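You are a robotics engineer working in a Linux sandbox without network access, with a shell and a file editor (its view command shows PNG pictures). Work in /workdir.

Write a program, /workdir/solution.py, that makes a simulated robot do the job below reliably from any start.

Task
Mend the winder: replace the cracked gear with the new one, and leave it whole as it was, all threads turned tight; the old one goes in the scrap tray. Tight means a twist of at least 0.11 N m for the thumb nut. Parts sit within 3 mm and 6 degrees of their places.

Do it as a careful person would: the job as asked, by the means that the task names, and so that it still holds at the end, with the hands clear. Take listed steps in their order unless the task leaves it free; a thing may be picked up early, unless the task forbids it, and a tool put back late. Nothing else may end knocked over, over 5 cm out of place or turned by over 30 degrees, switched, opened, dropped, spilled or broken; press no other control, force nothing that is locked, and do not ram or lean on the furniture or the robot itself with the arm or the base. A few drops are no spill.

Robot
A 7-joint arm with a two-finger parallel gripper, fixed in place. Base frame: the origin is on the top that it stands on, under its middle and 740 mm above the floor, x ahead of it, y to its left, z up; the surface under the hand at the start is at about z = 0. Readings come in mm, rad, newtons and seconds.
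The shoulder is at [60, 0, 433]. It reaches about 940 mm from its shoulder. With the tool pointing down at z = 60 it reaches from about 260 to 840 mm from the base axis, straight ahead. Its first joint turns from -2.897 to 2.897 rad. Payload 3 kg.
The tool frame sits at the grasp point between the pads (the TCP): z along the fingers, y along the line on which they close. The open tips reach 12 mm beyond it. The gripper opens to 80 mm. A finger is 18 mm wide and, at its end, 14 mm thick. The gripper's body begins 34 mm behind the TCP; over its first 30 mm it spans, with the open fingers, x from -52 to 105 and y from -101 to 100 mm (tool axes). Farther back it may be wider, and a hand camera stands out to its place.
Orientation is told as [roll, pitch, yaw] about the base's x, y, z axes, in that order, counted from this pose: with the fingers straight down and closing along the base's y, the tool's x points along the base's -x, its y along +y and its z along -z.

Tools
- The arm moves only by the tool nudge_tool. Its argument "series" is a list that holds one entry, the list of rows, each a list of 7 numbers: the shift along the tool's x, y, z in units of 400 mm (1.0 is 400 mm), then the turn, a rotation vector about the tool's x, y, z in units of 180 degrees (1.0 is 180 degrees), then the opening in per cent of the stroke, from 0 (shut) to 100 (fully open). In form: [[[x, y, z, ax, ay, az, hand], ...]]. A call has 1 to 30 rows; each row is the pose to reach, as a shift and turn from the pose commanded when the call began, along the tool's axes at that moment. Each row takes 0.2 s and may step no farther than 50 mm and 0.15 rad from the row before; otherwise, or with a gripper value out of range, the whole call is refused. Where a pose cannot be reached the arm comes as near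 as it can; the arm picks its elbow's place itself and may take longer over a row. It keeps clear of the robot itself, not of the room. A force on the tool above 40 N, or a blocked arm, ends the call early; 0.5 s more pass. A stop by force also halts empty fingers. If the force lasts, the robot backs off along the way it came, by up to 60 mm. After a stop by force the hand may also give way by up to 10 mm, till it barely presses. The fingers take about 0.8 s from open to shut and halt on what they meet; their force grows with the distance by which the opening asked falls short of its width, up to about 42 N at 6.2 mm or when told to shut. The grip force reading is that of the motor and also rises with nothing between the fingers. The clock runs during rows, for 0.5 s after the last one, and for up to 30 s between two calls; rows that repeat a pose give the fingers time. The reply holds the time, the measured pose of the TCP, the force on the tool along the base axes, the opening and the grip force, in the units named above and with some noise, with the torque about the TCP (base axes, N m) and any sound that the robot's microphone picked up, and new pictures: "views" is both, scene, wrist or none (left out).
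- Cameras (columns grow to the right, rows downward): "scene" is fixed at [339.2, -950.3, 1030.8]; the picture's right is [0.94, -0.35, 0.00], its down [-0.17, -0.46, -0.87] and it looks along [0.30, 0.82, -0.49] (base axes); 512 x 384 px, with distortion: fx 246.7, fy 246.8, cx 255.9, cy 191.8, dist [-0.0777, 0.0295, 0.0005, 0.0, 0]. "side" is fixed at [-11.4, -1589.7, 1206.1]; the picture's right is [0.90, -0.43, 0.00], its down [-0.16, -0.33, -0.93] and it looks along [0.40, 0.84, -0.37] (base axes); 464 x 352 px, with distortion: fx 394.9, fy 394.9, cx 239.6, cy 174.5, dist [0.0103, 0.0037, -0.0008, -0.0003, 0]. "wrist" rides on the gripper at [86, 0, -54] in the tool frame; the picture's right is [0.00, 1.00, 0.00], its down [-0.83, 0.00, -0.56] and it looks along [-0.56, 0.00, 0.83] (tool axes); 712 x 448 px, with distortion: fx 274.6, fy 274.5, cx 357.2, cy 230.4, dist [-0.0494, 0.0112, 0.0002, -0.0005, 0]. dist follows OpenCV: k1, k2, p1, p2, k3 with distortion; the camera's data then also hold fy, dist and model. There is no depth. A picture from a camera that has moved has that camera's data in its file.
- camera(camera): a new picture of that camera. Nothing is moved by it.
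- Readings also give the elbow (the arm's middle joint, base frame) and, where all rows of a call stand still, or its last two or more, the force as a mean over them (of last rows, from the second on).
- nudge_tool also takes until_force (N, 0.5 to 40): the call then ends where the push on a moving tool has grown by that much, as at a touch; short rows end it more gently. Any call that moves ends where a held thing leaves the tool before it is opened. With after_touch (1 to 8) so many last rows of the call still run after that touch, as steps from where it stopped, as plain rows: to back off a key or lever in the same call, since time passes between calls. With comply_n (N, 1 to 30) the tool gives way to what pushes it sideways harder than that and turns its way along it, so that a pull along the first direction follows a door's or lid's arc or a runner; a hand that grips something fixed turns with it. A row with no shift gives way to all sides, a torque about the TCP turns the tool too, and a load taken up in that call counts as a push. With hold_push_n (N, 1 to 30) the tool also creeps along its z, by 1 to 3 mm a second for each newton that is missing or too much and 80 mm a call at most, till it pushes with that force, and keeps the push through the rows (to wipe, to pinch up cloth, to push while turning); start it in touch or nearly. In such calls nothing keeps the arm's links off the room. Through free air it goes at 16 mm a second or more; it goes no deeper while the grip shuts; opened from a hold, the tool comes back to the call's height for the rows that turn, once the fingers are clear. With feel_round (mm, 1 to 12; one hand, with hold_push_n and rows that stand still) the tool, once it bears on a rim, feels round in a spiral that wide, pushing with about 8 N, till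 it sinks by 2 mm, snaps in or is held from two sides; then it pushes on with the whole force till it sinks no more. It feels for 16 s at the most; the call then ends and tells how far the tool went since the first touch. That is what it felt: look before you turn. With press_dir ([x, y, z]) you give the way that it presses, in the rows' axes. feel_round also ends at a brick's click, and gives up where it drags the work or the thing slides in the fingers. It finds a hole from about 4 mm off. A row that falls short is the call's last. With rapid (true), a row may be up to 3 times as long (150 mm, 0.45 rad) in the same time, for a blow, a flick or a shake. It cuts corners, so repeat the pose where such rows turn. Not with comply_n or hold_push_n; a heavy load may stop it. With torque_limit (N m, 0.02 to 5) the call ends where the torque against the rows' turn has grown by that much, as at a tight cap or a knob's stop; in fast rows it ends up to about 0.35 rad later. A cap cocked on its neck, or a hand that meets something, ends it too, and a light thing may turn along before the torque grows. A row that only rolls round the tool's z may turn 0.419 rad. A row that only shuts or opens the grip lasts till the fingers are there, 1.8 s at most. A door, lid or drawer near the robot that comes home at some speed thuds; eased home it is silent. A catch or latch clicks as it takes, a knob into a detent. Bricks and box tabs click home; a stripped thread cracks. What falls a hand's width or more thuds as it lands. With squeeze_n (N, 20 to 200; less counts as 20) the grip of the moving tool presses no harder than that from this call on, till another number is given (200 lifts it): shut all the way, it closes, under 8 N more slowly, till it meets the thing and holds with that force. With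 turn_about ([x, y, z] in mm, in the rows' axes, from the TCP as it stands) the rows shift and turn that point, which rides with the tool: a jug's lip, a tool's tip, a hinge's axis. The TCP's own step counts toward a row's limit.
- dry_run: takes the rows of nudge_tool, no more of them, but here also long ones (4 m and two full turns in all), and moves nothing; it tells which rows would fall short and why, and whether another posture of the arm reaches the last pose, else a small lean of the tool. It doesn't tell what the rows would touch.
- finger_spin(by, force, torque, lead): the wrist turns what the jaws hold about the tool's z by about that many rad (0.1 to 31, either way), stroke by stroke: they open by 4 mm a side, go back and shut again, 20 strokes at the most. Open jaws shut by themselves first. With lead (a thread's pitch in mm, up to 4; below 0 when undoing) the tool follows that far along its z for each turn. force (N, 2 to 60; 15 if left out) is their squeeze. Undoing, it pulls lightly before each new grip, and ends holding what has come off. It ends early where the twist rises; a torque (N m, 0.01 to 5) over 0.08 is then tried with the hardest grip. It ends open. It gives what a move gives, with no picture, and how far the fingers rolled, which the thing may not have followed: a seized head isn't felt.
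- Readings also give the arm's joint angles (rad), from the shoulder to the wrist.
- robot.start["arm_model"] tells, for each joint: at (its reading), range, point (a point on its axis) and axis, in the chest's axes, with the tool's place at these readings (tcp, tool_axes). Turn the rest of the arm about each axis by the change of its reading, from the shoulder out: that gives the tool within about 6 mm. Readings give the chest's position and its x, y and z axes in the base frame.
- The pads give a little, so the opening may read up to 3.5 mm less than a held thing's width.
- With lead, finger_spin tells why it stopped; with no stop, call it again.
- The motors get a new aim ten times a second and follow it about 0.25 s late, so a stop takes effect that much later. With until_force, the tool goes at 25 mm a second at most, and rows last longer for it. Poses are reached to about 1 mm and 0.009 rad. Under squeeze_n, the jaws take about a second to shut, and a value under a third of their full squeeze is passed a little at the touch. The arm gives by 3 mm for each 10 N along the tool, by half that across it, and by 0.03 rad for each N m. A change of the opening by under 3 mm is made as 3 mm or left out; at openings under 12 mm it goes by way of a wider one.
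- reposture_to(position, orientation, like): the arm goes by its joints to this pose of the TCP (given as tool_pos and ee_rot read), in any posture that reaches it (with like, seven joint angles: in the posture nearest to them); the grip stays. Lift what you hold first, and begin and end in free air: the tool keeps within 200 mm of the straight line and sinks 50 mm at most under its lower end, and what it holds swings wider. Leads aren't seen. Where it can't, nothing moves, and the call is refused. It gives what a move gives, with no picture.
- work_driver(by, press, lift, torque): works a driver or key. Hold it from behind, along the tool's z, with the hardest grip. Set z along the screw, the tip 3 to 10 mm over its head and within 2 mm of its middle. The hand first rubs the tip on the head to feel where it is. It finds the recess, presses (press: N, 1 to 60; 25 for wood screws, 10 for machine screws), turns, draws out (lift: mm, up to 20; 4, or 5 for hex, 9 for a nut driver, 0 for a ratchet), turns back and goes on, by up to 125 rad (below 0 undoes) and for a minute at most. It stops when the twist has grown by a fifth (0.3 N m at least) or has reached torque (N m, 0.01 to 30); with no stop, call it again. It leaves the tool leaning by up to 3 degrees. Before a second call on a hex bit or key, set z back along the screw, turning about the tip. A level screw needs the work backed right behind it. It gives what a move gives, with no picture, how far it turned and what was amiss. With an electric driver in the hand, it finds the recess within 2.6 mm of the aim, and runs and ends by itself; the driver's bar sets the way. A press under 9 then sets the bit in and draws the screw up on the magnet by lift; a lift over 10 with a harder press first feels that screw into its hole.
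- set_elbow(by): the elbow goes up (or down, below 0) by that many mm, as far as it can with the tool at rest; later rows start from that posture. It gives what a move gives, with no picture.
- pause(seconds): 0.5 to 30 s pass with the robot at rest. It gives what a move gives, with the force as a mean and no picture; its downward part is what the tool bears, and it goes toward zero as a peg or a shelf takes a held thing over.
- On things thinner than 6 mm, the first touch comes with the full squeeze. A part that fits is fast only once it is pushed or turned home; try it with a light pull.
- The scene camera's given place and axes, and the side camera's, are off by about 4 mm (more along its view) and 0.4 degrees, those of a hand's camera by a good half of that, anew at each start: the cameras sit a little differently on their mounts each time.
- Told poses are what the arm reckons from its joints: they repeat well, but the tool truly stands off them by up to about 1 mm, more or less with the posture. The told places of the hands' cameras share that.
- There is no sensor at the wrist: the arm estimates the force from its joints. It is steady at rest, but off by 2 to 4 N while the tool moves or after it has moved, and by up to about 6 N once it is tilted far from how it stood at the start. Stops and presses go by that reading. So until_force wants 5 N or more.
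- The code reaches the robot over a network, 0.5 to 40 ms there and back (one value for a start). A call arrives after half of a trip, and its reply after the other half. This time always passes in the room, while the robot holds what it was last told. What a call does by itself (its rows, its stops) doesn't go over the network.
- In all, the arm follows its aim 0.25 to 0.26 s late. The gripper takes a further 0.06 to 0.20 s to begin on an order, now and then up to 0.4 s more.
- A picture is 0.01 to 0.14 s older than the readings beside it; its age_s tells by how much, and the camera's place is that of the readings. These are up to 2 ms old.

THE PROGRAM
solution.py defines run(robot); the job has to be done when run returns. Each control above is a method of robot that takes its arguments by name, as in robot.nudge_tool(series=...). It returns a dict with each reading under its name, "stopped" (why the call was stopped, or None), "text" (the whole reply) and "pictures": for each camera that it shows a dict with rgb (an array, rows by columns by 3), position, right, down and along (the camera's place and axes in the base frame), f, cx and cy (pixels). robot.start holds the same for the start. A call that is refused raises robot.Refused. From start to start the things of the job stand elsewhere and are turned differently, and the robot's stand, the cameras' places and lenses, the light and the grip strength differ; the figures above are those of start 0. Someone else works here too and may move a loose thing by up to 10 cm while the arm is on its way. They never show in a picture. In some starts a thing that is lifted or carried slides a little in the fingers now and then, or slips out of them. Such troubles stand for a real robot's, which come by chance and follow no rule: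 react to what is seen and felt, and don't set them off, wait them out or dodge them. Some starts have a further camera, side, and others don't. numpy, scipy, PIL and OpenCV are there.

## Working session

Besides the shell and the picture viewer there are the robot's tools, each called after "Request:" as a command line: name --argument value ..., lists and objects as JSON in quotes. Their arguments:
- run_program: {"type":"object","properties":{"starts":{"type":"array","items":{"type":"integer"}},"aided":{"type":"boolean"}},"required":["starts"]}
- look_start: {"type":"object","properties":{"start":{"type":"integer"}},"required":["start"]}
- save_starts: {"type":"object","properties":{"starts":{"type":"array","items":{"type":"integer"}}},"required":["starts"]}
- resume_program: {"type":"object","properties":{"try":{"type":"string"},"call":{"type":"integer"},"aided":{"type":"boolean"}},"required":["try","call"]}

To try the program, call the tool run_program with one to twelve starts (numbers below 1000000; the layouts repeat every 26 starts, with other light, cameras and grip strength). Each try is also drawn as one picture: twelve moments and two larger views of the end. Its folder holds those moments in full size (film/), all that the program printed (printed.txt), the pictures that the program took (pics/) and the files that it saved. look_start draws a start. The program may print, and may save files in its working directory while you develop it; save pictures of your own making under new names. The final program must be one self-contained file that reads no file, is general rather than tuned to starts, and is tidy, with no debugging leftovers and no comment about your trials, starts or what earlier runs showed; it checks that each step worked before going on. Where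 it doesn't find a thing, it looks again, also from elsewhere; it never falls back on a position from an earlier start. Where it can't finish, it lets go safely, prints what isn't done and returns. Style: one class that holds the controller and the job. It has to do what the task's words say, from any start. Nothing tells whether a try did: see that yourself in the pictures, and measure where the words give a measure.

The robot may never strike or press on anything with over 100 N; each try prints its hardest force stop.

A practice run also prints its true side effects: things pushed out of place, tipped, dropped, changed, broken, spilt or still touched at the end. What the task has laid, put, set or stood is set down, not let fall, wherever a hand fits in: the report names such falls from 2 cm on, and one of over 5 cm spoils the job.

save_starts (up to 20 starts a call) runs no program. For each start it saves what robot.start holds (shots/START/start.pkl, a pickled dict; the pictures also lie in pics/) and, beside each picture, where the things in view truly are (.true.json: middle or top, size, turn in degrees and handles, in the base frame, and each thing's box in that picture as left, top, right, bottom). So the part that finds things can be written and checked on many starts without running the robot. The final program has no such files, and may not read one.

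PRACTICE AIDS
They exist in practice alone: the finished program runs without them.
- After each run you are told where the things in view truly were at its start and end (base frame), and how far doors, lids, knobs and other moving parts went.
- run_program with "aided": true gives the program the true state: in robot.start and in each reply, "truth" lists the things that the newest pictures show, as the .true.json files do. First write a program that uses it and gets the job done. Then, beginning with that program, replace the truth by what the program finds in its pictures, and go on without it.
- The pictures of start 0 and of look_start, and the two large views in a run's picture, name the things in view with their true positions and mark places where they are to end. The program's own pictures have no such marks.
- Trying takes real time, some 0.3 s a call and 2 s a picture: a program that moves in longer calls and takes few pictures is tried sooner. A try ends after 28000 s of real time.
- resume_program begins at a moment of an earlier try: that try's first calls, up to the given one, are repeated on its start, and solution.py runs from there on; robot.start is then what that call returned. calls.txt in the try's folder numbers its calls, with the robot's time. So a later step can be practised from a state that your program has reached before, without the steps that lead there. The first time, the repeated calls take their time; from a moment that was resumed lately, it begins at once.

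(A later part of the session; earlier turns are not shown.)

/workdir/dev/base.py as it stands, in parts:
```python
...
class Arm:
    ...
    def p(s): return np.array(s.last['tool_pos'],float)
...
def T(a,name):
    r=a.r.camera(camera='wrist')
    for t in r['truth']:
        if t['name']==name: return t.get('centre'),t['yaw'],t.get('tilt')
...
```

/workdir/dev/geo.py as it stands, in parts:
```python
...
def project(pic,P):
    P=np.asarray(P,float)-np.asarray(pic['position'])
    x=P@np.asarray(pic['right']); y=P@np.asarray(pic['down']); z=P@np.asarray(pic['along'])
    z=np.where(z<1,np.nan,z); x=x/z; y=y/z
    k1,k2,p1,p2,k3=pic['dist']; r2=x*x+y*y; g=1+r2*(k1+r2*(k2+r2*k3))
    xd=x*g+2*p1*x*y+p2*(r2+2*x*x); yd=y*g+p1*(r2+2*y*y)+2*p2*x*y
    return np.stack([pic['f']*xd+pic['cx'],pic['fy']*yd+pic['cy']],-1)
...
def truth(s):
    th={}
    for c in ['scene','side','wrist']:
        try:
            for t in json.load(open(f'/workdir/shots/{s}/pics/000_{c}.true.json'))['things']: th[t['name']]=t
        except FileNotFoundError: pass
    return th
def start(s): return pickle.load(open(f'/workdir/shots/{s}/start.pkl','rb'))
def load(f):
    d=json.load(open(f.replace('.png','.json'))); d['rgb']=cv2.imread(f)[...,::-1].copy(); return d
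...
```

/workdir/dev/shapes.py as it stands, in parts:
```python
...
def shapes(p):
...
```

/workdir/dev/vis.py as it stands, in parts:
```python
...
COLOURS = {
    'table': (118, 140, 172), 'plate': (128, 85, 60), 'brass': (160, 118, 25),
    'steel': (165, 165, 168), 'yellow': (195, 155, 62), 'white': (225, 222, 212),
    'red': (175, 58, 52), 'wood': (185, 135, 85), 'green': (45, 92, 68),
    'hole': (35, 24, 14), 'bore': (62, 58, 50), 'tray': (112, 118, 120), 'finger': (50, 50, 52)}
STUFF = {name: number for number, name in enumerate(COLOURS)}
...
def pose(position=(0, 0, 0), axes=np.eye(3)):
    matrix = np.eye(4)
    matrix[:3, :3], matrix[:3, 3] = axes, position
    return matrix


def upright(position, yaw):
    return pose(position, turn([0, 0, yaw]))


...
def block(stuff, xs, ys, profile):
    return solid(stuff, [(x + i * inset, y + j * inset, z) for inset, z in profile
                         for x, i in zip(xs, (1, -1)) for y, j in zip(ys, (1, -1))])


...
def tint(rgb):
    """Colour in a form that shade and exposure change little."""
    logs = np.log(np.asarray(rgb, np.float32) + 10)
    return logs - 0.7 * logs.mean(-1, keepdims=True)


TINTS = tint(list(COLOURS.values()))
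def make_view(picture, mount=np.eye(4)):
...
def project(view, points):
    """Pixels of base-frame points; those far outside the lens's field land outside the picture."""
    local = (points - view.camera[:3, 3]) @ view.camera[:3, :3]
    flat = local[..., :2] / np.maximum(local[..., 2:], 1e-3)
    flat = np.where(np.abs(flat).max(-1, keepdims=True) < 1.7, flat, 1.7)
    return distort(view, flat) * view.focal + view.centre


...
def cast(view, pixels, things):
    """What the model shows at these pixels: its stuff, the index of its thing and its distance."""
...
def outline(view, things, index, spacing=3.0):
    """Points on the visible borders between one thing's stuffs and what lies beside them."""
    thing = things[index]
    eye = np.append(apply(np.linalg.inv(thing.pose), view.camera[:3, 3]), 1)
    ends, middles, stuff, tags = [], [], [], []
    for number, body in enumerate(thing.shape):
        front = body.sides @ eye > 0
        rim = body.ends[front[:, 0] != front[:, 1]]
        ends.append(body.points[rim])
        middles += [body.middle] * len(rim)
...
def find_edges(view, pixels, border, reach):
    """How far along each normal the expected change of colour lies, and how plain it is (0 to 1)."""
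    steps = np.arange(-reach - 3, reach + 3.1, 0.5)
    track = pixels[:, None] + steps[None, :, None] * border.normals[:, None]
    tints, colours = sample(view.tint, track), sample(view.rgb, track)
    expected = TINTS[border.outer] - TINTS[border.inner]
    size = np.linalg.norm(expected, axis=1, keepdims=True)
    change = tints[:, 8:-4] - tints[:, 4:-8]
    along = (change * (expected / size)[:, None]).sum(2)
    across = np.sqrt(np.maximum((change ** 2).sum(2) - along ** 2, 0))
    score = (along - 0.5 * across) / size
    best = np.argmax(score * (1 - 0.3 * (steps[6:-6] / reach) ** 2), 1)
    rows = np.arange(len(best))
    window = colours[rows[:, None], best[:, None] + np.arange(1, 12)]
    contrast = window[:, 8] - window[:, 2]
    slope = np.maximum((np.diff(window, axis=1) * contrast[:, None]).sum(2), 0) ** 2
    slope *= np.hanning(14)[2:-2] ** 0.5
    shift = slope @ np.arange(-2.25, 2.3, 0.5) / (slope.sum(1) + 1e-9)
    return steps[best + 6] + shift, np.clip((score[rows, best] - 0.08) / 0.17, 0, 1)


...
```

View /workdir/dev/a.png

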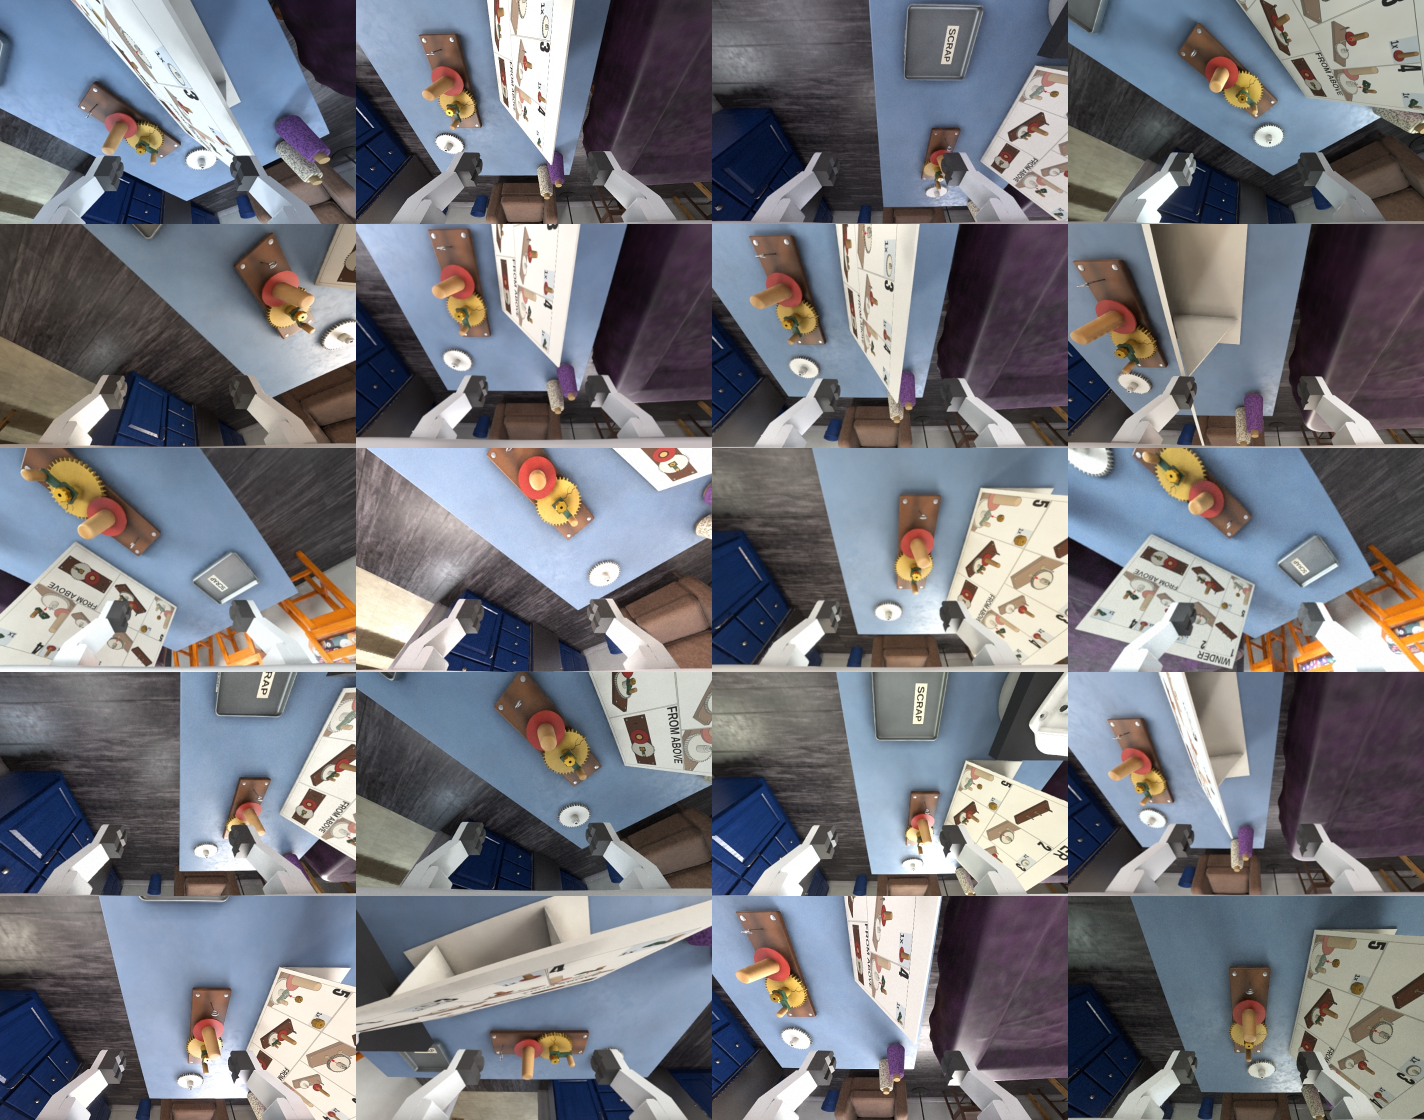

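```bash
cd /workdir/dev; cat > col.py <<'E'
from geo import truth,start
from vis import *
import shapes,json
S=shapes.shapes(json.load(open('P.json')))
S['tray']=[block('tray',(-80,80),(-80,80),[(0,0),(0,4)])]
rows={k:[] for k in STUFF}; 
for s in list(range(26))+list(range(104,124)):
    th=truth(s); d=start(s); v=make_view(d['pictures']['wrist'])
    g=th['cracked gear']['centre']; y=np.radians(th['cracked gear']['yaw']); W=upright([g[0],g[1],0],y)
    n=th['new gear']['centre']
    things=[Record(shape=S['plate'],pose=W),Record(shape=S['old'],pose=W@pose([0,0,21])),Record(shape=S['bobbin'],pose=W@pose([-81,0,21])),Record(shape=S['crank'],pose=W@pose([0,0,56])),Record(shape=S['nut'],pose=W@pose([0,0,67])),Record(shape=S['new'],pose=pose([n[0],n[1],0])),Record(shape=S['tray'],pose=W@pose([-475,-80,0])),Record(shape=[block('table',(-700,400),(-220,50),[(0,-5),(0,0)])],pose=W)]
    px=np.stack(np.meshgrid(np.arange(0,712,2),np.arange(0,290,2)),-1).reshape(-1,2).astype(float)
    st,ow,_=cast(v,px,things); rgb=v.rgb[px[:,1].astype(int),px[:,0].astype(int)]
    m={k:np.median(rgb[(st==i)&(ow>=0)],0) for k,i in STUFF.items() if ((st==i)&(ow>=0)).sum()>12}
    if 'table' not in m: continue
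    for k in m: rows[k].append(np.r_[m[k],m[k]/m['table']*COLOURS['table']])
np.set_printoptions(precision=2,suppress=True,linewidth=170)
for k,r in rows.items():
    if len(r)>3:
        r=np.array(r); print(k,len(r),np.median(r[:,:3],0),r[:,:3].min(0),r[:,:3].max(0),'norm',np.median(r[:,3:],0).round(),'sd',tint(r[:,:3]).std(0),tint(r[:,3:]).std(0))
print(np.linalg.norm(TINTS[:,None]-TINTS,axis=2)); print(list(STUFF))
E
python col.py
```

```text
table 46 [127.43 148.88 174.53] [ 79.45  94.81 122.72] [188.74 208.82 241.34] norm [118. 140. 172.] sd [0.06 0.04 0.04] [0. 0. 0.]
plate 46 [108.25  81.58  65.68] [69.83 49.68 41.18] [168.2  119.17  90.25] norm [100.  76.  64.] sd [0.05 0.05 0.07] [0.04 0.02 0.05]
brass 36 [170.57 134.47  61.7 ] [97.26 72.9  28.25] [244.15 233.56 181.94] norm [154. 123.  58.] sd [0.07 0.08 0.17] [0.08 0.08 0.17]
steel 43 [158.05 151.7  145.79] [93.72 88.1  91.02] [223.79 206.6  205.41] norm [146. 140. 144.] sd [0.07 0.06 0.08] [0.04 0.05 0.08]
yellow 42 [178.52 146.02  83.53] [129.31 105.42  55.03] [250.58 202.37 147.33] norm [168. 142.  82.] sd [0.05 0.05 0.09] [0.05 0.04 0.09]
white 25 [237.67 234.33 228.24] [84.28 79.19 74.06] [254.28 253.42 253.19] norm [210. 216. 221.] sd [0.09 0.09 0.09] [0.1  0.08 0.08]
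red 44 [162.16  72.07  62.95] [114.73  43.16  39.3 ] [227.24  99.22  90.54] norm [150.  66.  63.] sd [0.06 0.06 0.08] [0.06 0.05 0.07]
wood 42 [163.49 125.23  83.83] [138.54  98.08  62.75] [252.96 196.29 129.77] norm [156. 121.  87.] sd [0.04 0.05 0.06] [0.05 0.05 0.04]
green 37 [76.1  79.08 55.59] [49.57 56.34 38.07] [120.5  128.42  88.09] norm [73. 79. 57.] sd [0.1  0.05 0.08] [0.08 0.04 0.06]
tray 23 [109.09 112.79 112.17] [49.87 48.57 49.81] [163.44 166.72 165.98] norm [104. 107. 114.] sd [0.1  0.08 0.08] [0.08 0.06 0.06]
[[0.   0.76 1.46 0.25 1.03 0.36 1.11 0.76 0.52 1.05 0.57 0.23 0.53]
 [0.76 0.   0.78 0.58 0.42 0.63 0.45 0.2  0.83 0.56 0.41 0.54 0.56]
 [1.46 0.78 0.   1.25 0.46 1.25 0.86 0.74 1.37 0.94 1.07 1.24 1.24]
 [0.25 0.58 1.25 0.   0.81 0.15 0.93 0.54 0.62 0.98 0.53 0.18 0.55]
 [1.03 0.42 0.46 0.81 0.   0.79 0.65 0.31 1.04 0.82 0.75 0.82 0.91]
 [0.36 0.63 1.25 0.15 0.79 0.   0.95 0.54 0.73 1.08 0.65 0.32 0.7 ]
 [1.11 0.45 0.86 0.93 0.65 0.95 0.   0.54 1.26 0.74 0.78 0.92 0.9 ]
 [0.76 0.2  0.74 0.54 0.31 0.54 0.54 0.   0.88 0.75 0.54 0.56 0.69]
 [0.52 0.83 1.37 0.62 1.04 0.73 1.26 0.88 0.   0.88 0.51 0.48 0.45]
 [1.05 0.56 0.94 0.98 0.82 1.08 0.74 0.75 0.88 0.   0.48 0.85 0.56]
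 [0.57 0.41 1.07 0.53 0.75 0.65 0.78 0.54 0.51 0.48 0.   0.38 0.16]
 [0.23 0.54 1.24 0.18 0.82 0.32 0.92 0.56 0.48 0.85 0.38 0.   0.38]
 [0.53 0.56 1.24 0.55 0.91 0.7  0.9  0.69 0.45 0.56 0.16 0.38 0.  ]]
['table', 'plate', 'brass', 'steel', 'yellow', 'white', 'red', 'wood', 'green', 'hole', 'bore', 'tray', 'finger']
```

```bash
mkdir -p /workdir/src; cd /workdir/src; cat > a_head.py <<'E'
"""Mends the winder: takes it apart, scraps the cracked gear and builds it up again on the new one.

Lengths are in mm and angles in rad; a pose is a 4 x 4 matrix in the robot's base frame. Things are
found by their colours, then measured by fitting their outlines to the wrist camera's pictures.
"""
from types import SimpleNamespace as Record

import cv2
import numpy as np
from scipy.spatial import ConvexHull
from scipy.spatial.transform import Rotation

COLOURS = {
    'table': (118, 140, 172), 'plate': (115, 80, 62), 'brass': (160, 120, 35),
    'steel': (160, 158, 162), 'yellow': (182, 148, 70), 'white': (220, 220, 218),
    'red': (162, 62, 57), 'wood': (170, 128, 86), 'green': (48, 88, 66),
    'hole': (35, 24, 14), 'bore': (62, 58, 50), 'tray': (106, 110, 115), 'finger': (50, 50, 52)}
STUFF = {name: number for number, name in enumerate(COLOURS)}


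# Poses

def turn(vector):
    return Rotation.from_rotvec(vector).as_matrix()


def pose(position=(0, 0, 0), axes=np.eye(3)):
    matrix = np.eye(4)
    matrix[:3, :3], matrix[:3, 3] = axes, position
    return matrix


def upright(position, yaw):
    return pose(position, turn([0, 0, yaw]))


def raised(matrix, height):
    return pose([0, 0, height]) @ matrix


def apply(matrix, points):
    return np.asarray(points, float) @ matrix[:3, :3].T + matrix[:3, 3]


def yaw_of(matrix):
    return np.arctan2(matrix[1, 0], matrix[0, 0])


def tilt_of(matrix):
    return np.arccos(np.clip(matrix[2, 2], -1, 1))


def wrap(angle, period=2 * np.pi):
    return (angle + period / 2) % period - period / 2


def apart(first, second):
    """The distance and the angle between two poses."""
    return (np.linalg.norm(first[:3, 3] - second[:3, 3]),
            Rotation.from_matrix(first[:3, :3].T @ second[:3, :3]).magnitude())


# Shapes: a shape is a list of convex bodies, each of one stuff

def solid(stuff, points):
    """A convex body with its face planes and its edges."""
    points = np.asarray(points, float)
    hull = ConvexHull(points)
    planes = hull.equations
    face, corner = np.nonzero(hull.neighbors > np.arange(len(planes))[:, None])
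    other = hull.neighbors[face, corner]
    sharp = (planes[face, :3] * planes[other, :3]).sum(1) < 0.99999
    face, corner, other = face[sharp], corner[sharp], other[sharp]
    ends = np.stack([hull.simplices[face, (corner + k) % 3] for k in (1, 2)], 1)
    middle = (points.min(0) + points.max(0)) / 2
    return Record(stuff=stuff, points=points, ends=ends, middle=middle,
                  sides=np.stack([planes[face], planes[other]], 1),
                  planes=np.unique(planes.round(6), axis=0),
                  radius=np.linalg.norm(points - middle, axis=1).max())


def lathe(stuff, profile, at=(0, 0), sides=32):
    """A round body from (radius, height) pairs."""
    angles = np.arange(sides) * 2 * np.pi / sides
    return solid(stuff, [(at[0] + r * np.cos(a), at[1] + r * np.sin(a), z) for r, z in profile for a in angles])


def block(stuff, xs, ys, profile):
    """A square-cornered body from (inset, height) pairs."""
    return solid(stuff, [(x + i * inset, y + j * inset, z) for inset, z in profile
                         for x, i in zip(xs, (1, -1)) for y, j in zip(ys, (1, -1))])


def moved(shape, matrix):
    return [solid(body.stuff, apply(matrix, body.points)) for body in shape]


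def ring_of(body, count, phase=0.0):
    return [moved([body], upright((0, 0, 0), 2 * np.pi * (k + phase) / count))[0] for k in range(count)]


def plate_shape():
    """The winder's foot, with the gear's axle at the origin and the bobbin's behind it."""
    return ([block('plate', (-205, 114.8), (-52, 52), [(2.7, 0), (0, 2.7), (0, 14.1), (1.3, 17.2), (4.4, 18.5)]),
             lathe('steel', [(4, 21), (4, 66)], sides=16),
             lathe('steel', [(3, 66), (3, 74.2), (2.3, 74.9)], sides=16),
             lathe('steel', [(4, 21), (4, 68), (2.5, 70)], (-81, 0), 16)]
            + [lathe('brass', [(12, 18.5), (12, 21)], (x, 0), 24) for x in (0, -81)]
            + [lathe('steel', [(5.5, 18.5), (5.5, 19), (3.3, 19.1)], (x, y), 16)
               for x in (-191.7, 101.4) for y in (-38, 38)])


def gear_shape(stuff, bore):
    tooth = [(r, side * half, z) for r, full, tapered in ((55, 3.6, 2.0), (62.7, 1.0, 0.55)) for side in (-1, 1)
             for half, z in ((tapered, 0), (full, 3.1), (full, 8.8), (tapered, 11.9))]
    return [lathe(stuff, [(57, 0), (57, 11.9)], sides=80), lathe(stuff, [(14.5, 11.9), (14.5, 35.5)]),
            block(stuff, (-7.8, 7.8), (-7.8, 7.8), [(0, 35.5), (0, 42), (0.8, 44)]),
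            block(bore, (-4.33, 4.33), (-4.33, 4.33), [(0, 44), (0, 44.05)])] + ring_of(solid(stuff, tooth), 40)


def bobbin_shape():
    return [lathe('red', [(21, 0), (21, 16.5)], sides=14), lathe('red', [(46, 16.5), (46, 20.7)], sides=64),
            lathe('wood', [(20.2, 20.7), (15.25, 108.9), (13.6, 112)])]


def crank_shape():
    return (ring_of(block('green', (8.35, 14.9), (-14.9, 14.9), [(0, 0), (0, 9.4)]), 4)
            + [block('green', (14.9, 55), (-7.8, 7.8), [(0, 0.4), (0, 9)]),
               lathe('wood', [(5.6, 9), (8.9, 15.2), (8.9, 42.1), (7.7, 44.7)], (45.3, 0), 24)])


def nut_shape():
    """Eight lobes, with a flat between two of them facing each axis."""
    cos, sin = np.cos(np.pi / 8), np.sin(np.pi / 8)
    lobe = [point for inset, z in ((0, 4.5), (0, 15.9), (1.9, 18)) for side in (-1, 1) for point in (
        (13.65 - inset, side * 0.95, z), ((12.65 - inset) * cos, side * (12.65 - inset) * sin, z))]
    return (ring_of(solid('brass', lobe + [(0, 0, 4.5), (0, 0, 18)]), 8, 0.5)
            + [lathe('brass', [(9.3, 0), (9.3, 4.5)], sides=16), lathe('hole', [(3, 18), (3, 18.05)], sides=16)])


def tray_shape():
    return (ring_of(block('tray', (80, 85), (-80, 80), [(0, 0), (0, 22)]), 4)
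            + [block('tray', (-80, 80), (-80, 80), [(0, 0), (0, 4)])])


def finger_shape(gap):
    """The fingers in the tool frame, a little oversize: they hide what lies behind them."""
    links = ([(0, 13, 10.5), (16, 13, 10.5), (0, -13, 10.5), (19, -13, 10.5)],
             [(2, -13, 11), (19, -13, 11), (2, -45, 14), (34, -45, 14)])
    return [solid('finger', [(end * half, side * (gap / 2 + y), z) for y, z, half in link for end in (-1, 1)])
            for side in (-1, 1) for link in links]


def corners_of(thing):
    return apply(thing.pose, np.concatenate([body.points for body in thing.shape]))


E
cat > b_vis.py <<'E'
# Pictures

def tint(rgb):
    """Colour in a form that shade and exposure change little."""
    logs = np.log(np.asarray(rgb, np.float32) + 10)
    return logs - 0.7 * logs.mean(-1, keepdims=True)


TINTS = tint(list(COLOURS.values()))


def balance(rgb):
    """The picture with its exposure and colour cast set by the blue table top."""
    pixels = rgb[::4, ::4].reshape(-1, 3)
    red, green, blue = np.log(pixels + 10).T
    table = (np.abs(blue - red - 0.37) < 0.22) & (np.abs(green - (red + blue) / 2) < 0.07) & (green > 4.2)
    return rgb * (COLOURS['table'] / np.median(pixels[table], 0)).astype(np.float32) if table.mean() > 0.03 else rgb


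def make_view(picture, mount, hand):
    """A picture with its camera; mount is the camera's offset from its told pose, hand what rides with it."""
    u, _, vt = np.linalg.svd(np.column_stack([picture[k] for k in ('right', 'down', 'along')]))
    told = pose(picture['position'], u @ vt)
    rgb = balance(cv2.GaussianBlur(picture['rgb'].astype(np.float32), (0, 0), 0.6))
    return Record(told=told, camera=told @ mount, rgb=rgb, tint=tint(rgb), hand=hand,
                  focal=np.array([picture['f'], picture.get('fy', picture['f'])]),
                  centre=np.array([picture['cx'], picture['cy']]),
                  dist=np.array(picture.get('dist', np.zeros(5)), float))


def distort(view, flat):
    k1, k2, p1, p2, k3 = view.dist
    x, y = flat[..., 0], flat[..., 1]
    r2 = x * x + y * y
    gain = 1 + r2 * (k1 + r2 * (k2 + r2 * k3))
    return np.stack([x * gain + 2 * p1 * x * y + p2 * (r2 + 2 * x * x),
                     y * gain + 2 * p2 * x * y + p1 * (r2 + 2 * y * y)], -1)


def project(view, points):
    """Pixels of base-frame points; those far outside the lens's field land outside the picture."""
    local = (points - view.camera[:3, 3]) @ view.camera[:3, :3]
    flat = local[..., :2] / np.maximum(local[..., 2:], 1e-3)
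    flat = np.where((np.abs(flat[..., :1]) < 1.7) & (np.abs(flat[..., 1:]) < 1.7), flat, 1.7)
    return distort(view, flat) * view.focal + view.centre


def rays(view, pixels):
    seen = (pixels - view.centre) / view.focal
    flat = seen.copy()
    for _ in range(6):
        flat += seen - distort(view, flat)
    ways = np.column_stack([flat, np.ones(len(flat))]) @ view.camera[:3, :3].T
    return ways / np.linalg.norm(ways, axis=1, keepdims=True)


def in_picture(view, pixels, margin=0):
    return ((pixels >= margin) & (pixels <= np.array(view.rgb.shape[1::-1]) - 1 - margin)).all(-1)


def sample(image, pixels, outside=None):
    pixels = pixels.astype(np.float32)
    border = cv2.BORDER_REPLICATE if outside is None else cv2.BORDER_CONSTANT
    return cv2.remap(image, pixels[..., 0], pixels[..., 1], cv2.INTER_LINEAR, None, border, outside or 0)


def trace(origin, ways, things):
    """What rays from one point meet first: its stuff, the index of its thing (or -1) and its distance."""
    stuff, owner = np.full(len(ways), STUFF['table']), np.full(len(ways), -1)
    depth = np.full(len(ways), np.inf)
    for index, thing in enumerate(things):
        eye = apply(np.linalg.inv(thing.pose), origin)
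        local = ways @ thing.pose[:3, :3]
        for body in thing.shape:
            offset = body.middle - eye
            near = np.nonzero((local @ offset) ** 2 > offset @ offset - body.radius ** 2)[0]
            if not len(near):
                continue
            slope = local[near] @ body.planes[:, :3].T + 1e-12
            crossing = -(body.planes[:, :3] @ eye + body.planes[:, 3]) / slope
            enter = np.where(slope < 0, crossing, 0).max(1)
            first = (enter > 0) & (enter < np.where(slope > 0, crossing, np.inf).min(1)) & (enter < depth[near])
            near = near[first]
            stuff[near], owner[near], depth[near] = STUFF[body.stuff], index, enter[first]
    return stuff, owner, depth


def cast(view, pixels, things):
    return trace(view.camera[:3, 3], rays(view, pixels), things + view.hand)


def hidden(view, things):
    """A mask of the picture's pixels that show these things or the hand."""
    height, width = view.rgb.shape[:2]
    pixels = np.mgrid[2:width:4, 2:height:4].T.astype(float)
    met = (cast(view, pixels.reshape(-1, 2), things)[1] >= 0).reshape(pixels.shape[:2]).astype(np.uint8)
    mask = cv2.resize(cv2.dilate(met, np.ones((3, 3))), (width, height), interpolation=cv2.INTER_NEAREST) > 0
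    mask[int(view.centre[1] + 0.5 * view.focal[1]):] = True
    return mask


def likeness(view, stuff):
    """For each pixel, how well (0 to 1) it agrees with a stuff's colour."""
    miss = view.tint - TINTS[stuff]
    shade = miss.mean(-1)
    colourful = np.linalg.norm(TINTS[stuff] - TINTS[stuff].mean())
    hue = ((miss - shade[..., None]) ** 2).sum(-1) / (0.09 + 0.25 * colourful) ** 2
    return np.exp(-(hue + (shade / 0.13) ** 2) / 2).astype(np.float32)


def top_view(thing):
    """Spots spread over a thing as seen from above, and over the table round it, in groups by stuff."""
    extent = np.linalg.norm(corners_of(thing)[:, :2], axis=1).max()
    cell = extent / 24
    ways = np.column_stack([np.mgrid[-40:41, -40:41].reshape(2, -1).T * cell, np.full(81 * 81, -1e4)])
    ways /= np.linalg.norm(ways, axis=1, keepdims=True)
    stuff, owner, depth = trace(np.array([0, 0, 1e4]), ways, [thing])
    points = ways * np.where(owner < 0, -1e4 / ways[:, 2], depth)[:, None] + [0, 0, 1e4]
    away = cv2.distanceTransform((owner < 0).reshape(81, 81).astype(np.uint8), cv2.DIST_L2, 3).ravel() * cell
    wanted = (owner >= 0) | (np.abs(away - 5 - 0.05 * extent) < 2 + 0.02 * extent)
    groups = {}
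    for kind in set(stuff):
        spots = points[wanted & (stuff == kind)]
        if len(spots) > 0.08 * (owner >= 0).sum() or kind == STUFF['table']:
            groups[kind] = spots[np.random.default_rng(0).permutation(len(spots))[:40]]
    return groups, extent


def sweep(view, shape, rest, middle, radius, yaws):
    """The pose near middle, made from the pose rest by a turn and a shift, that the colours bear out best."""
    groups, extent = top_view(Record(shape=shape, pose=rest))
    cell = max(min(extent / 10, 6), radius / 110)
    pad, half = int((1.1 * extent + 8) / cell) + 2, int(radius / cell)
    grid = np.mgrid[-half - pad:half + pad + 1, -half - pad:half + pad + 1].transpose(1, 2, 0) * cell + middle[:2]
    mask, layers, pixels = hidden(view, []), {}, {}
    for stuff, spots in groups.items():
        image = np.where(mask, np.float32(0.2), likeness(view, stuff))
        for level in set(np.round(spots[:, 2] / 6)):
            if level not in pixels:
                pixels[level] = project(view, np.dstack([grid, np.full(grid.shape[:2], 6 * level)]))
            layers[stuff, level] = sample(image, pixels[level], 0.2)
    best, size = (0, rest), 2 * half + 1
    for yaw in yaws:
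        score = np.ones((size, size), np.float32)
        for stuff, spots in groups.items():
            cells = np.round(spots @ turn([0, 0, yaw]).T / [cell, cell, 6]).astype(int)
            score *= sum(layers[stuff, level][pad + i:pad + i + size, pad + j:pad + j + size]
                         for i, j, level in cells) / len(cells)
        i, j = np.unravel_index(score.argmax(), score.shape)
        if score[i, j] > best[0]:
            best = score[i, j], upright([*grid[pad + i, pad + j], 0], yaw) @ rest
    return best[0] ** (1 / len(groups)), best[1]


def outline(view, things, index, spacing=3.0):
    """Points on the visible borders between one thing's stuffs and what lies beside them."""
    thing = things[index]
    eye = np.append(apply(np.linalg.inv(thing.pose), view.camera[:3, 3]), 1)
    ends, middles, stuff = [], [], []
    for body in thing.shape:
        front = body.sides @ eye > 0
        rim = body.ends[front[:, 0] != front[:, 1]]
        ends.append(body.points[rim])
        middles += [body.middle] * len(rim)
        stuff += [STUFF[body.stuff]] * len(rim)
    ends = np.concatenate(ends)
    spans = np.linalg.norm(ends[:, 1] - ends[:, 0], axis=1) * view.focal[0]
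    spans /= np.linalg.norm(ends.mean(1) - eye[:3], axis=1) * spacing
    counts = np.ceil(spans).astype(int)
    edge = np.repeat(np.arange(len(ends)), counts)
    share = (np.arange(len(edge)) - (np.cumsum(counts) - counts)[edge] + 0.5) / counts[edge]
    way = ends[edge, 1] - ends[edge, 0]
    points = ends[edge, 0] + way * share[:, None]
    pixels = project(view, apply(thing.pose, points))
    tangent = (project(view, apply(thing.pose, points + 0.01 * way)) - pixels) * 100 / counts[edge, None]
    length = np.linalg.norm(tangent, axis=1) + 1e-9
    normals = tangent[:, ::-1] * [1, -1] / length[:, None]
    inward = project(view, apply(thing.pose, 0.95 * points + 0.05 * np.array(middles)[edge])) - pixels
    normals *= -np.sign((inward * normals).sum(1))[:, None]
    keep = np.nonzero(in_picture(view, pixels, 4) & (length > 0.4))[0]
    beside = np.concatenate([pixels[keep] + k * normals[keep] for k in (-1.0, 1.5)])
    (inner, outer), (owner, neighbour), _ = (x.reshape(2, -1) for x in cast(view, beside, things))
    seen = (owner == index) & (inner == np.array(stuff)[edge][keep]) & (outer != inner) & (neighbour < len(things))
    keep = keep[seen]
    return Record(points=points[keep], normals=normals[keep], weights=np.minimum(length[keep] / spacing, 1),
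                  inner=inner[seen], outer=outer[seen])


def find_edges(view, pixels, border, reach):
    """How far along each normal the expected change of colour lies, and how plain it is (0 to 1)."""
    steps = np.arange(-reach - 3, reach + 3.1, 0.5)
    track = pixels[:, None] + steps[None, :, None] * border.normals[:, None]
    tints, colours = sample(view.tint, track), sample(view.rgb, track)
    expected = TINTS[border.outer] - TINTS[border.inner]
    size = np.linalg.norm(expected, axis=1, keepdims=True)
    change = tints[:, 8:-4] - tints[:, 4:-8]
    along = (change * (expected / size)[:, None]).sum(2)
    across = np.sqrt(np.maximum((change ** 2).sum(2) - along ** 2, 0))
    score = (along - 0.5 * across) / size
    best = np.argmax(score * (1 - 0.3 * (steps[6:-6] / reach) ** 2), 1)
    rows = np.arange(len(best))
    window = colours[rows[:, None], best[:, None] + np.arange(1, 12)]
    contrast = window[:, 8] - window[:, 2]
    slope = np.maximum((np.diff(window, axis=1) * contrast[:, None]).sum(2), 0) ** 2
    slope *= np.hanning(14)[2:-2] ** 0.5
    shift = slope @ np.arange(-2.25, 2.3, 0.5) / (slope.sum(1) + 1e-9)
    return steps[best + 6] + shift, np.clip((score[rows, best] - 0.08) / 0.17, 0, 1)


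def fit(views, thing, others, spread, reaches=(8, 4, 2, 2), mount=None):
    """Moves a thing (and the camera's mount, if given) till its outline lies on the pictures' edges.

    spread is the freedom round its present pose: three shifts and three turns, in base axes.
    Returns the pose, the share of the outline that was found there, and the mount.
    """
    thing = Record(shape=thing.shape, pose=thing.pose)
    spreads = np.concatenate([spread, [1e-6] * 6 if mount is None else [2.5] * 3 + [0.006] * 3])
    total = np.zeros(12)
    for reach in reaches:
        terms = []
        for view in views:
            border = outline(view, [thing] + others, 0)
            if len(border.points):
                pixels = project(view, apply(thing.pose, border.points))
                offset, plain = find_edges(view, pixels, border, reach)
                terms.append((view, border, pixels + offset[:, None] * border.normals, plain))
        for tolerance in np.array([1.0, 0.7, 0.5, 0.5]) * (reach + 1):
            normal, pull = np.diag(spreads ** -2.0), -total / spreads ** 2
            found, sought = 0, 8
            for view, border, edges, plain in terms:
                points = apply(thing.pose, border.points)
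                pixels = project(view, points)
                slopes = np.column_stack([((project(view, points + 0.1 * axis) - pixels) * border.normals).sum(1) * 10
                                          for axis in np.eye(3)])
                miss = ((edges - pixels) * border.normals).sum(1)
                eye, axes = view.camera[:3, 3], view.camera[:3, :3]
                rows = np.hstack([slopes, np.cross(points - thing.pose[:3, 3], slopes),
                                  -slopes @ axes, -np.cross(points - eye, slopes) @ axes])
                weights = border.weights * plain * np.maximum(1 - (miss / tolerance) ** 2, 0) ** 2
                normal += rows.T @ (rows * weights[:, None])
                pull += rows.T @ (miss * weights)
                found += (border.weights * plain)[np.abs(miss) < 1].sum()
                sought += border.weights.sum()
            step = np.linalg.solve(normal, pull)
            total += step
            thing.pose = pose(thing.pose[:3, 3] + step[:3], turn(step[3:6]) @ thing.pose[:3, :3])
            if mount is not None:
                mount = mount @ pose(step[6:9], turn(step[9:]))
                for view in views:
                    view.camera = view.told @ mount
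    return Record(pose=thing.pose, match=found / sought, mount=mount)


E
cd ../dev; cat > lib.py <<'E'
import os,sys,pickle,time,json
src=''.join(open('/workdir/src/'+f).read() for f in sorted(os.listdir('/workdir/src')) if f.endswith('.py') and f[0] in 'abcd')
exec(compile(src,'solution','exec'))
np.set_printoptions(precision=2,suppress=True,linewidth=170)
def draw(view,things,idx=None,sc=2,box=None):
    im=cv2.resize(np.clip(view.rgb,0,255).astype(np.uint8),None,fx=sc,fy=sc,interpolation=cv2.INTER_CUBIC)
    for i in (range(len(things)) if idx is None else idx):
        b=outline(view,things,i)
        if not len(b.points): continue
        px=project(view,apply(things[i].pose,b.points)); off,pl=find_edges(view,px,b,2)
        for q,o,w in zip(px,off,pl):
            col=(0,255,0) if (abs(o)<0.6 and w>.5) else (0,255,255) if (abs(o)<1.2 and w>.5) else (255,0,255)
            cv2.circle(im,tuple(np.round(((q+.5)*sc-.5)*16).astype(int)),12,col,-1,cv2.LINE_AA,4)
    if box: im=im[int(box[1]*sc):int(box[3]*sc),int(box[0]*sc):int(box[2]*sc)]
    return im
def save(f,rgb): cv2.imwrite(f,np.ascontiguousarray(np.clip(rgb,0,255).astype(np.uint8)[...,::-1]))
def montage(ims,cols):
    h=max(i.shape[0] for i in ims); w=max(i.shape[1] for i in ims); rows=-(-len(ims)//cols)
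    W=np.zeros((h*rows,w*cols,3),np.uint8)
    for k,i in enumerate(ims): W[(k//cols)*h:(k//cols)*h+i.shape[0],(k%cols)*w:(k%cols)*w+i.shape[1]]=i
    return W
E
cat > t.py <<'E'
from lib import *
from geo import truth,start
t=time.time()
Wd=plate_shape()+moved(gear_shape('yellow','hole'),pose([0,0,21]))+moved(bobbin_shape(),pose([-81,0,21]))+moved(crank_shape(),pose([0,0,56.3],turn([0,.07,0])))+moved(nut_shape(),pose([0,0,67]))
G=gear_shape('white','bore'); TR=tray_shape(); print(time.time()-t)
for s in list(range(0,26,2))+list(range(104,124)):
    th=truth(s); d=start(s); tool=pose(d['tool_pos'],Rotation.from_euler('xyz',d['ee_rot']).as_matrix()@np.diag([-1,1,-1]))
    v=make_view(d['pictures']['wrist'],np.eye(4),[Record(shape=finger_shape(80),pose=tool)]); out=f'{s:3d} '
    for sh,c,yaws in ((Wd,th['cracked gear'],np.arange(72)*np.pi/36),(G,th['new gear'],[0]),(TR,th['scrap tray'],np.arange(12)*np.pi/24)):
        t=time.time(); sc,p=sweep(v,sh,np.eye(4),tool[:3,3],600,yaws); t1=time.time()-t
        f=fit([v],Record(shape=sh,pose=p),[],[10,10,1,.005,.005,.1]); cc=np.array(c.get('centre',c.get('top')))
        vis=in_picture(v,project(v,cc)) and project(v,cc)[1]<300
        out+=f'| {"v" if vis else "-"} {sc:.2f} {f.match:.2f} e {np.linalg.norm(p[:2,3]-cc[:2]):4.0f} {np.linalg.norm(f.pose[:2,3]-cc[:2]):5.1f} t{t1:.1f} '
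    print(out)
E
python t.py
```

```text
0.0974118709564209
  0 | v 0.63 0.71 e    3   2.8 t0.3 | v 0.75 0.62 e    3   2.4 t0.1 | - 0.66 0.25 e  374 387.2 t0.1 
  2 | - 0.55 0.69 e    6   4.3 t0.3 | - 0.70 0.43 e   20  10.2 t0.1 | - 0.68 0.21 e   44  43.8 t0.1 
  4 | v 0.42 0.62 e   14   4.1 t0.3 | - 0.57 0.02 e  137 144.2 t0.1 | - 0.54 0.01 e  273 270.9 t0.1 
  6 | v 0.54 0.71 e    2   2.4 t0.3 | - 0.65 0.30 e    7  11.3 t0.1 | - 0.52 0.25 e  329 339.3 t0.1 
  8 | v 0.64 0.91 e    2   2.5 t0.3 | - 0.65 0.15 e  753 772.8 t0.1 | - 0.65 0.13 e   68  62.0 t0.1 
 10 | v 0.40 0.56 e    6   2.5 t0.3 | - 0.63 0.06 e  589 579.7 t0.1 | - 0.66 0.07 e   38  33.5 t0.1 
 12 | v 0.56 0.75 e    7   3.6 t0.3 | - 0.56 0.04 e  465 463.8 t0.1 | - 0.55 0.04 e  657 645.5 t0.1 
 14 | v 0.46 0.77 e   10   3.2 t0.3 | - 0.65 0.03 e  306 311.7 t0.1 | - 0.52 0.05 e  725 713.3 t0.1 
 16 | v 0.64 0.79 e    3   2.2 t0.3 | - 0.77 0.53 e    5   9.2 t0.1 | - 0.62 0.08 e  727 703.5 t0.1 
 18 | v 0.64 0.76 e    5   1.6 t0.3 | - 0.66 0.38 e   15   4.6 t0.1 | - 0.69 0.05 e  689 661.6 t0.1 
 20 | v 0.55 0.79 e    6   1.0 t0.3 | v 0.75 0.55 e    4   1.4 t0.1 | v 0.76 0.02 e   70  71.8 t0.1 
 22 | v 0.71 0.86 e    2   1.4 t0.3 | - 0.73 0.52 e    1   8.5 t0.1 | - 0.57 0.09 e  726 734.2 t0.1 
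 24 | v 0.63 0.80 e    4   3.3 t0.3 | - 0.55 0.22 e   23  15.9 t0.1 | - 0.62 0.01 e  271 271.4 t0.1 
104 | v 0.51 0.83 e    1   3.9 t0.3 | - 0.66 0.02 e  188 188.1 t0.1 | - 0.54 0.25 e  340 353.5 t0.1 
105 | v 0.51 0.83 e    2   3.7 t0.3 | v 0.66 0.07 e  417 421.3 t0.1 | - 0.56 0.07 e  680 667.4 t0.1 
106 | - 0.44 0.74 e   11   1.7 t0.3 | - 0.58 0.03 e  545 551.8 t0.1 | v 0.82 0.38 e    3   4.7 t0.1 
107 | v 0.69 0.85 e    1   1.1 t0.3 | v 0.74 0.61 e    7   2.4 t0.1 | - 0.58 0.06 e  670 668.5 t0.1 
108 | v 0.48 0.63 e    2   1.4 t0.3 | v 0.50 0.27 e    7   3.1 t0.1 | - 0.50 0.01 e  219 216.4 t0.1 
109 | v 0.65 0.82 e    5   2.6 t0.3 | v 0.77 0.42 e   11   4.9 t0.1 | - 0.58 0.03 e  691 683.5 t0.1 
110 | v 0.55 0.83 e   10   5.6 t0.3 | v 0.69 0.03 e  462 455.7 t0.1 | - 0.57 0.02 e  707 707.8 t0.1 
111 | v 0.56 0.83 e    7   2.9 t0.3 | - 0.72 0.43 e   12   2.3 t0.1 | - 0.59 0.09 e  673 663.0 t0.1 
112 | v 0.60 0.84 e    8   2.7 t0.3 | - 0.66 0.01 e  604 597.9 t0.1 | v 0.79 0.40 e   26   4.3 t0.1 
113 | v 0.66 0.73 e    3   2.9 t0.3 | v 0.62 0.66 e   12   2.9 t0.1 | - 0.72 0.24 e  394 399.4 t0.1 
114 | v 0.59 0.72 e    5   3.9 t0.3 | - 0.67 0.35 e    5   9.1 t0.1 | - 0.60 0.10 e  726 747.1 t0.1 
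115 | v 0.59 0.74 e    5   2.0 t0.3 | - 0.65 0.03 e  812 819.9 t0.1 | v 0.79 0.35 e   23   6.4 t0.1 
116 | - 0.40 0.78 e    8   1.3 t0.3 | - 0.64 0.32 e   19  11.3 t0.1 | v 0.67 0.08 e   41  35.4 t0.1 
117 | v 0.70 0.84 e    2   2.5 t0.3 | v 0.75 0.54 e    7   3.2 t0.1 | - 0.65 0.25 e  360 364.8 t0.1 
118 | - 0.44 0.59 e    8   3.6 t0.3 | - 0.61 0.07 e  647 648.8 t0.1 | v 0.78 0.21 e   39  46.4 t0.1 
119 | v 0.55 0.82 e    4   1.2 t0.3 | v 0.61 0.05 e  358 369.0 t0.1 | - 0.63 0.17 e  531 546.3 t0.1 
120 | - 0.49 0.64 e    4   1.6 t0.3 | - 0.60 0.06 e  595 593.4 t0.1 | - 0.56 0.23 e  295 305.4 t0.1 
121 | - 0.61 0.83 e    6   2.5 t0.3 | - 0.70 0.04 e  417 419.1 t0.1 | - 0.62 0.01 e   75  64.6 t0.1 
122 | v 0.63 0.87 e    3   4.5 t0.3 | v 0.71 0.42 e   19  10.5 t0.1 | - 0.62 0.08 e  688 686.4 t0.1 
123 | v 0.60 0.74 e    1   3.5 t0.3 | - 0.63 0.41 e   12   4.5 t0.1 | - 0.54 0.04 e  293 301.3 t0.1 
```

```bash
cd /workdir/dev; python - <<'E'
import re
s=open('../src/b_vis.py').read()
a=s.index('def likeness'); b=s.index('def top_view')
s=s[:a]+'''def likeness(view, stuff):
    """For each pixel, how well (0 to 1) it agrees with a stuff's colour rather than with a rival's."""
    def agreement(kind):
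        miss = view.tint - TINTS[kind]
        shade = miss.mean(-1)
        colourful = np.linalg.norm(TINTS[kind] - TINTS[kind].mean())
        hue = ((miss - shade[..., None]) ** 2).sum(-1) / (0.05 + 0.2 * colourful) ** 2
        return np.exp(-(hue + (shade / 0.11) ** 2) / 2)

    rivals = [STUFF['tray'], STUFF['white']] if stuff == STUFF['table'] else [STUFF['table']]
    own = agreement(stuff)
    return (own / (own + sum(agreement(kind) for kind in rivals) + 0.08)).astype(np.float32)


'''+s[b:]
open('../src/b_vis.py','w').write(s)
E
cat > t2.py <<'E'
from lib import *
from geo import start
ims=[]
for s in (106,112,116,118,123,105):
    d=start(s); v=make_view(d['pictures']['wrist'],np.eye(4),[])
    ims+=[v.rgb,255*np.dstack([likeness(v,STUFF[k]) for k in ('white','tray','table')])]
save('a.png',cv2.resize(montage(ims,4),None,fx=.55,fy=.55,interpolation=cv2.INTER_AREA))
E
python t2.py; python t.py
```

```text
0.0735011100769043
  0 | v 0.74 0.71 e    3   2.8 t0.4 | v 0.68 0.62 e    3   2.4 t0.1 | - 0.61 0.05 e  708 708.0 t0.1 
  2 | - 0.66 0.69 e    6   4.3 t0.4 | - 0.61 0.43 e   20  10.2 t0.1 | - 0.60 0.21 e   44  43.8 t0.1 
  4 | v 0.52 0.62 e   14   4.1 t0.4 | - 0.45 0.02 e  137 144.2 t0.1 | - 0.49 0.00 e  742 742.1 t0.1 
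  6 | v 0.63 0.72 e    4   2.4 t0.4 | - 0.60 0.31 e   11   9.2 t0.1 | - 0.54 0.10 e  721 742.5 t0.1 
  8 | v 0.70 0.91 e    2   2.5 t0.4 | - 0.59 0.15 e  753 772.8 t0.1 | - 0.63 0.03 e   66  53.2 t0.1 
 10 | v 0.52 0.56 e    8   2.6 t0.4 | - 0.56 0.06 e  589 579.7 t0.1 | - 0.61 0.41 e  448 459.6 t0.1 
 12 | v 0.65 0.75 e    7   3.6 t0.4 | - 0.50 0.05 e   58  44.9 t0.1 | - 0.56 0.14 e  499 509.2 t0.1 
 14 | v 0.58 0.77 e    8   3.3 t0.4 | - 0.56 0.02 e  407 409.4 t0.1 | - 0.55 0.04 e  787 796.9 t0.1 
 16 | v 0.73 0.79 e    3   2.2 t0.4 | - 0.69 0.53 e    5   9.2 t0.1 | - 0.61 0.08 e  727 703.5 t0.1 
 18 | v 0.72 0.76 e    5   1.6 t0.4 | - 0.57 0.36 e   20   4.2 t0.1 | - 0.61 0.10 e  719 733.6 t0.1 
 20 | v 0.67 0.79 e    6   1.0 t0.4 | v 0.69 0.55 e    4   1.4 t0.1 | v 0.66 0.41 e   31   3.6 t0.1 
 22 | v 0.78 0.86 e    8   1.4 t0.4 | - 0.65 0.52 e    1   8.5 t0.1 | - 0.60 0.08 e  733 731.4 t0.1 
 24 | v 0.74 0.80 e    4   3.3 t0.4 | - 0.51 0.15 e   24  22.2 t0.1 | - 0.51 0.01 e  348 348.3 t0.1 
104 | v 0.65 0.83 e    1   3.9 t0.4 | - 0.59 0.02 e  188 188.1 t0.1 | - 0.50 0.03 e  318 319.1 t0.1 
105 | v 0.64 0.83 e    5   3.7 t0.4 | v 0.59 0.45 e   10  10.2 t0.1 | - 0.56 0.03 e  744 727.6 t0.1 
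106 | - 0.49 0.74 e   11   1.7 t0.4 | - 0.54 0.08 e  650 646.8 t0.1 | v 0.73 0.40 e    5   5.7 t0.1 
107 | v 0.76 0.85 e    1   1.1 t0.4 | v 0.67 0.62 e    3   2.4 t0.1 | - 0.58 0.07 e  691 688.9 t0.1 
108 | v 0.61 0.63 e    2   1.4 t0.4 | v 0.49 0.03 e  309 313.0 t0.1 | - 0.48 0.01 e  219 216.4 t0.1 
109 | v 0.72 0.82 e    5   2.6 t0.4 | v 0.71 0.42 e   16   5.0 t0.1 | - 0.58 0.08 e  704 708.3 t0.2 
110 | v 0.67 0.83 e   10   5.6 t0.4 | v 0.62 0.43 e    4   7.8 t0.1 | - 0.56 0.06 e  791 785.1 t0.1 
111 | v 0.67 0.83 e    7   2.9 t0.4 | - 0.66 0.43 e   12   2.3 t0.1 | - 0.62 0.09 e  673 663.0 t0.1 
112 | v 0.66 0.84 e    8   2.7 t0.4 | - 0.59 0.01 e  604 597.9 t0.1 | v 0.72 0.40 e   26   4.3 t0.1 
113 | v 0.74 0.73 e    3   2.9 t0.4 | v 0.48 0.44 e   18   7.0 t0.1 | - 0.60 0.03 e  795 797.2 t0.1 
114 | v 0.68 0.72 e    5   3.9 t0.4 | - 0.62 0.32 e   15   8.1 t0.1 | - 0.60 0.12 e  750 761.2 t0.1 
115 | v 0.68 0.74 e    5   2.0 t0.4 | - 0.59 0.02 e  275 275.5 t0.1 | v 0.71 0.35 e   28   6.5 t0.1 
116 | - 0.45 0.78 e   10   1.2 t0.4 | - 0.57 0.33 e   24  10.1 t0.1 | v 0.61 0.06 e   37  29.8 t0.1 
117 | v 0.77 0.84 e    2   2.5 t0.4 | v 0.68 0.54 e    7   3.2 t0.1 | - 0.59 0.03 e  699 702.6 t0.1 
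118 | - 0.54 0.59 e    8   3.6 t0.4 | - 0.54 0.07 e  647 648.8 t0.1 | v 0.70 0.64 e   12   4.4 t0.1 
119 | v 0.67 0.82 e    4   1.2 t0.4 | v 0.59 0.08 e  490 489.2 t0.1 | - 0.61 0.05 e  526 520.0 t0.1 
120 | - 0.60 0.64 e    4   1.6 t0.4 | - 0.56 0.05 e  534 530.4 t0.1 | - 0.54 0.15 e  426 425.9 t0.1 
121 | - 0.69 0.83 e    6   2.5 t0.4 | - 0.62 0.04 e  417 419.1 t0.1 | - 0.57 0.01 e   75  64.6 t0.1 
122 | v 0.71 0.87 e    3   4.5 t0.4 | v 0.64 0.53 e   13   7.0 t0.1 | - 0.61 0.13 e  712 730.1 t0.1 
123 | v 0.72 0.74 e    1   3.5 t0.4 | - 0.57 0.05 e  494 491.7 t0.1 | - 0.54 0.14 e  386 386.7 t0.1 
```

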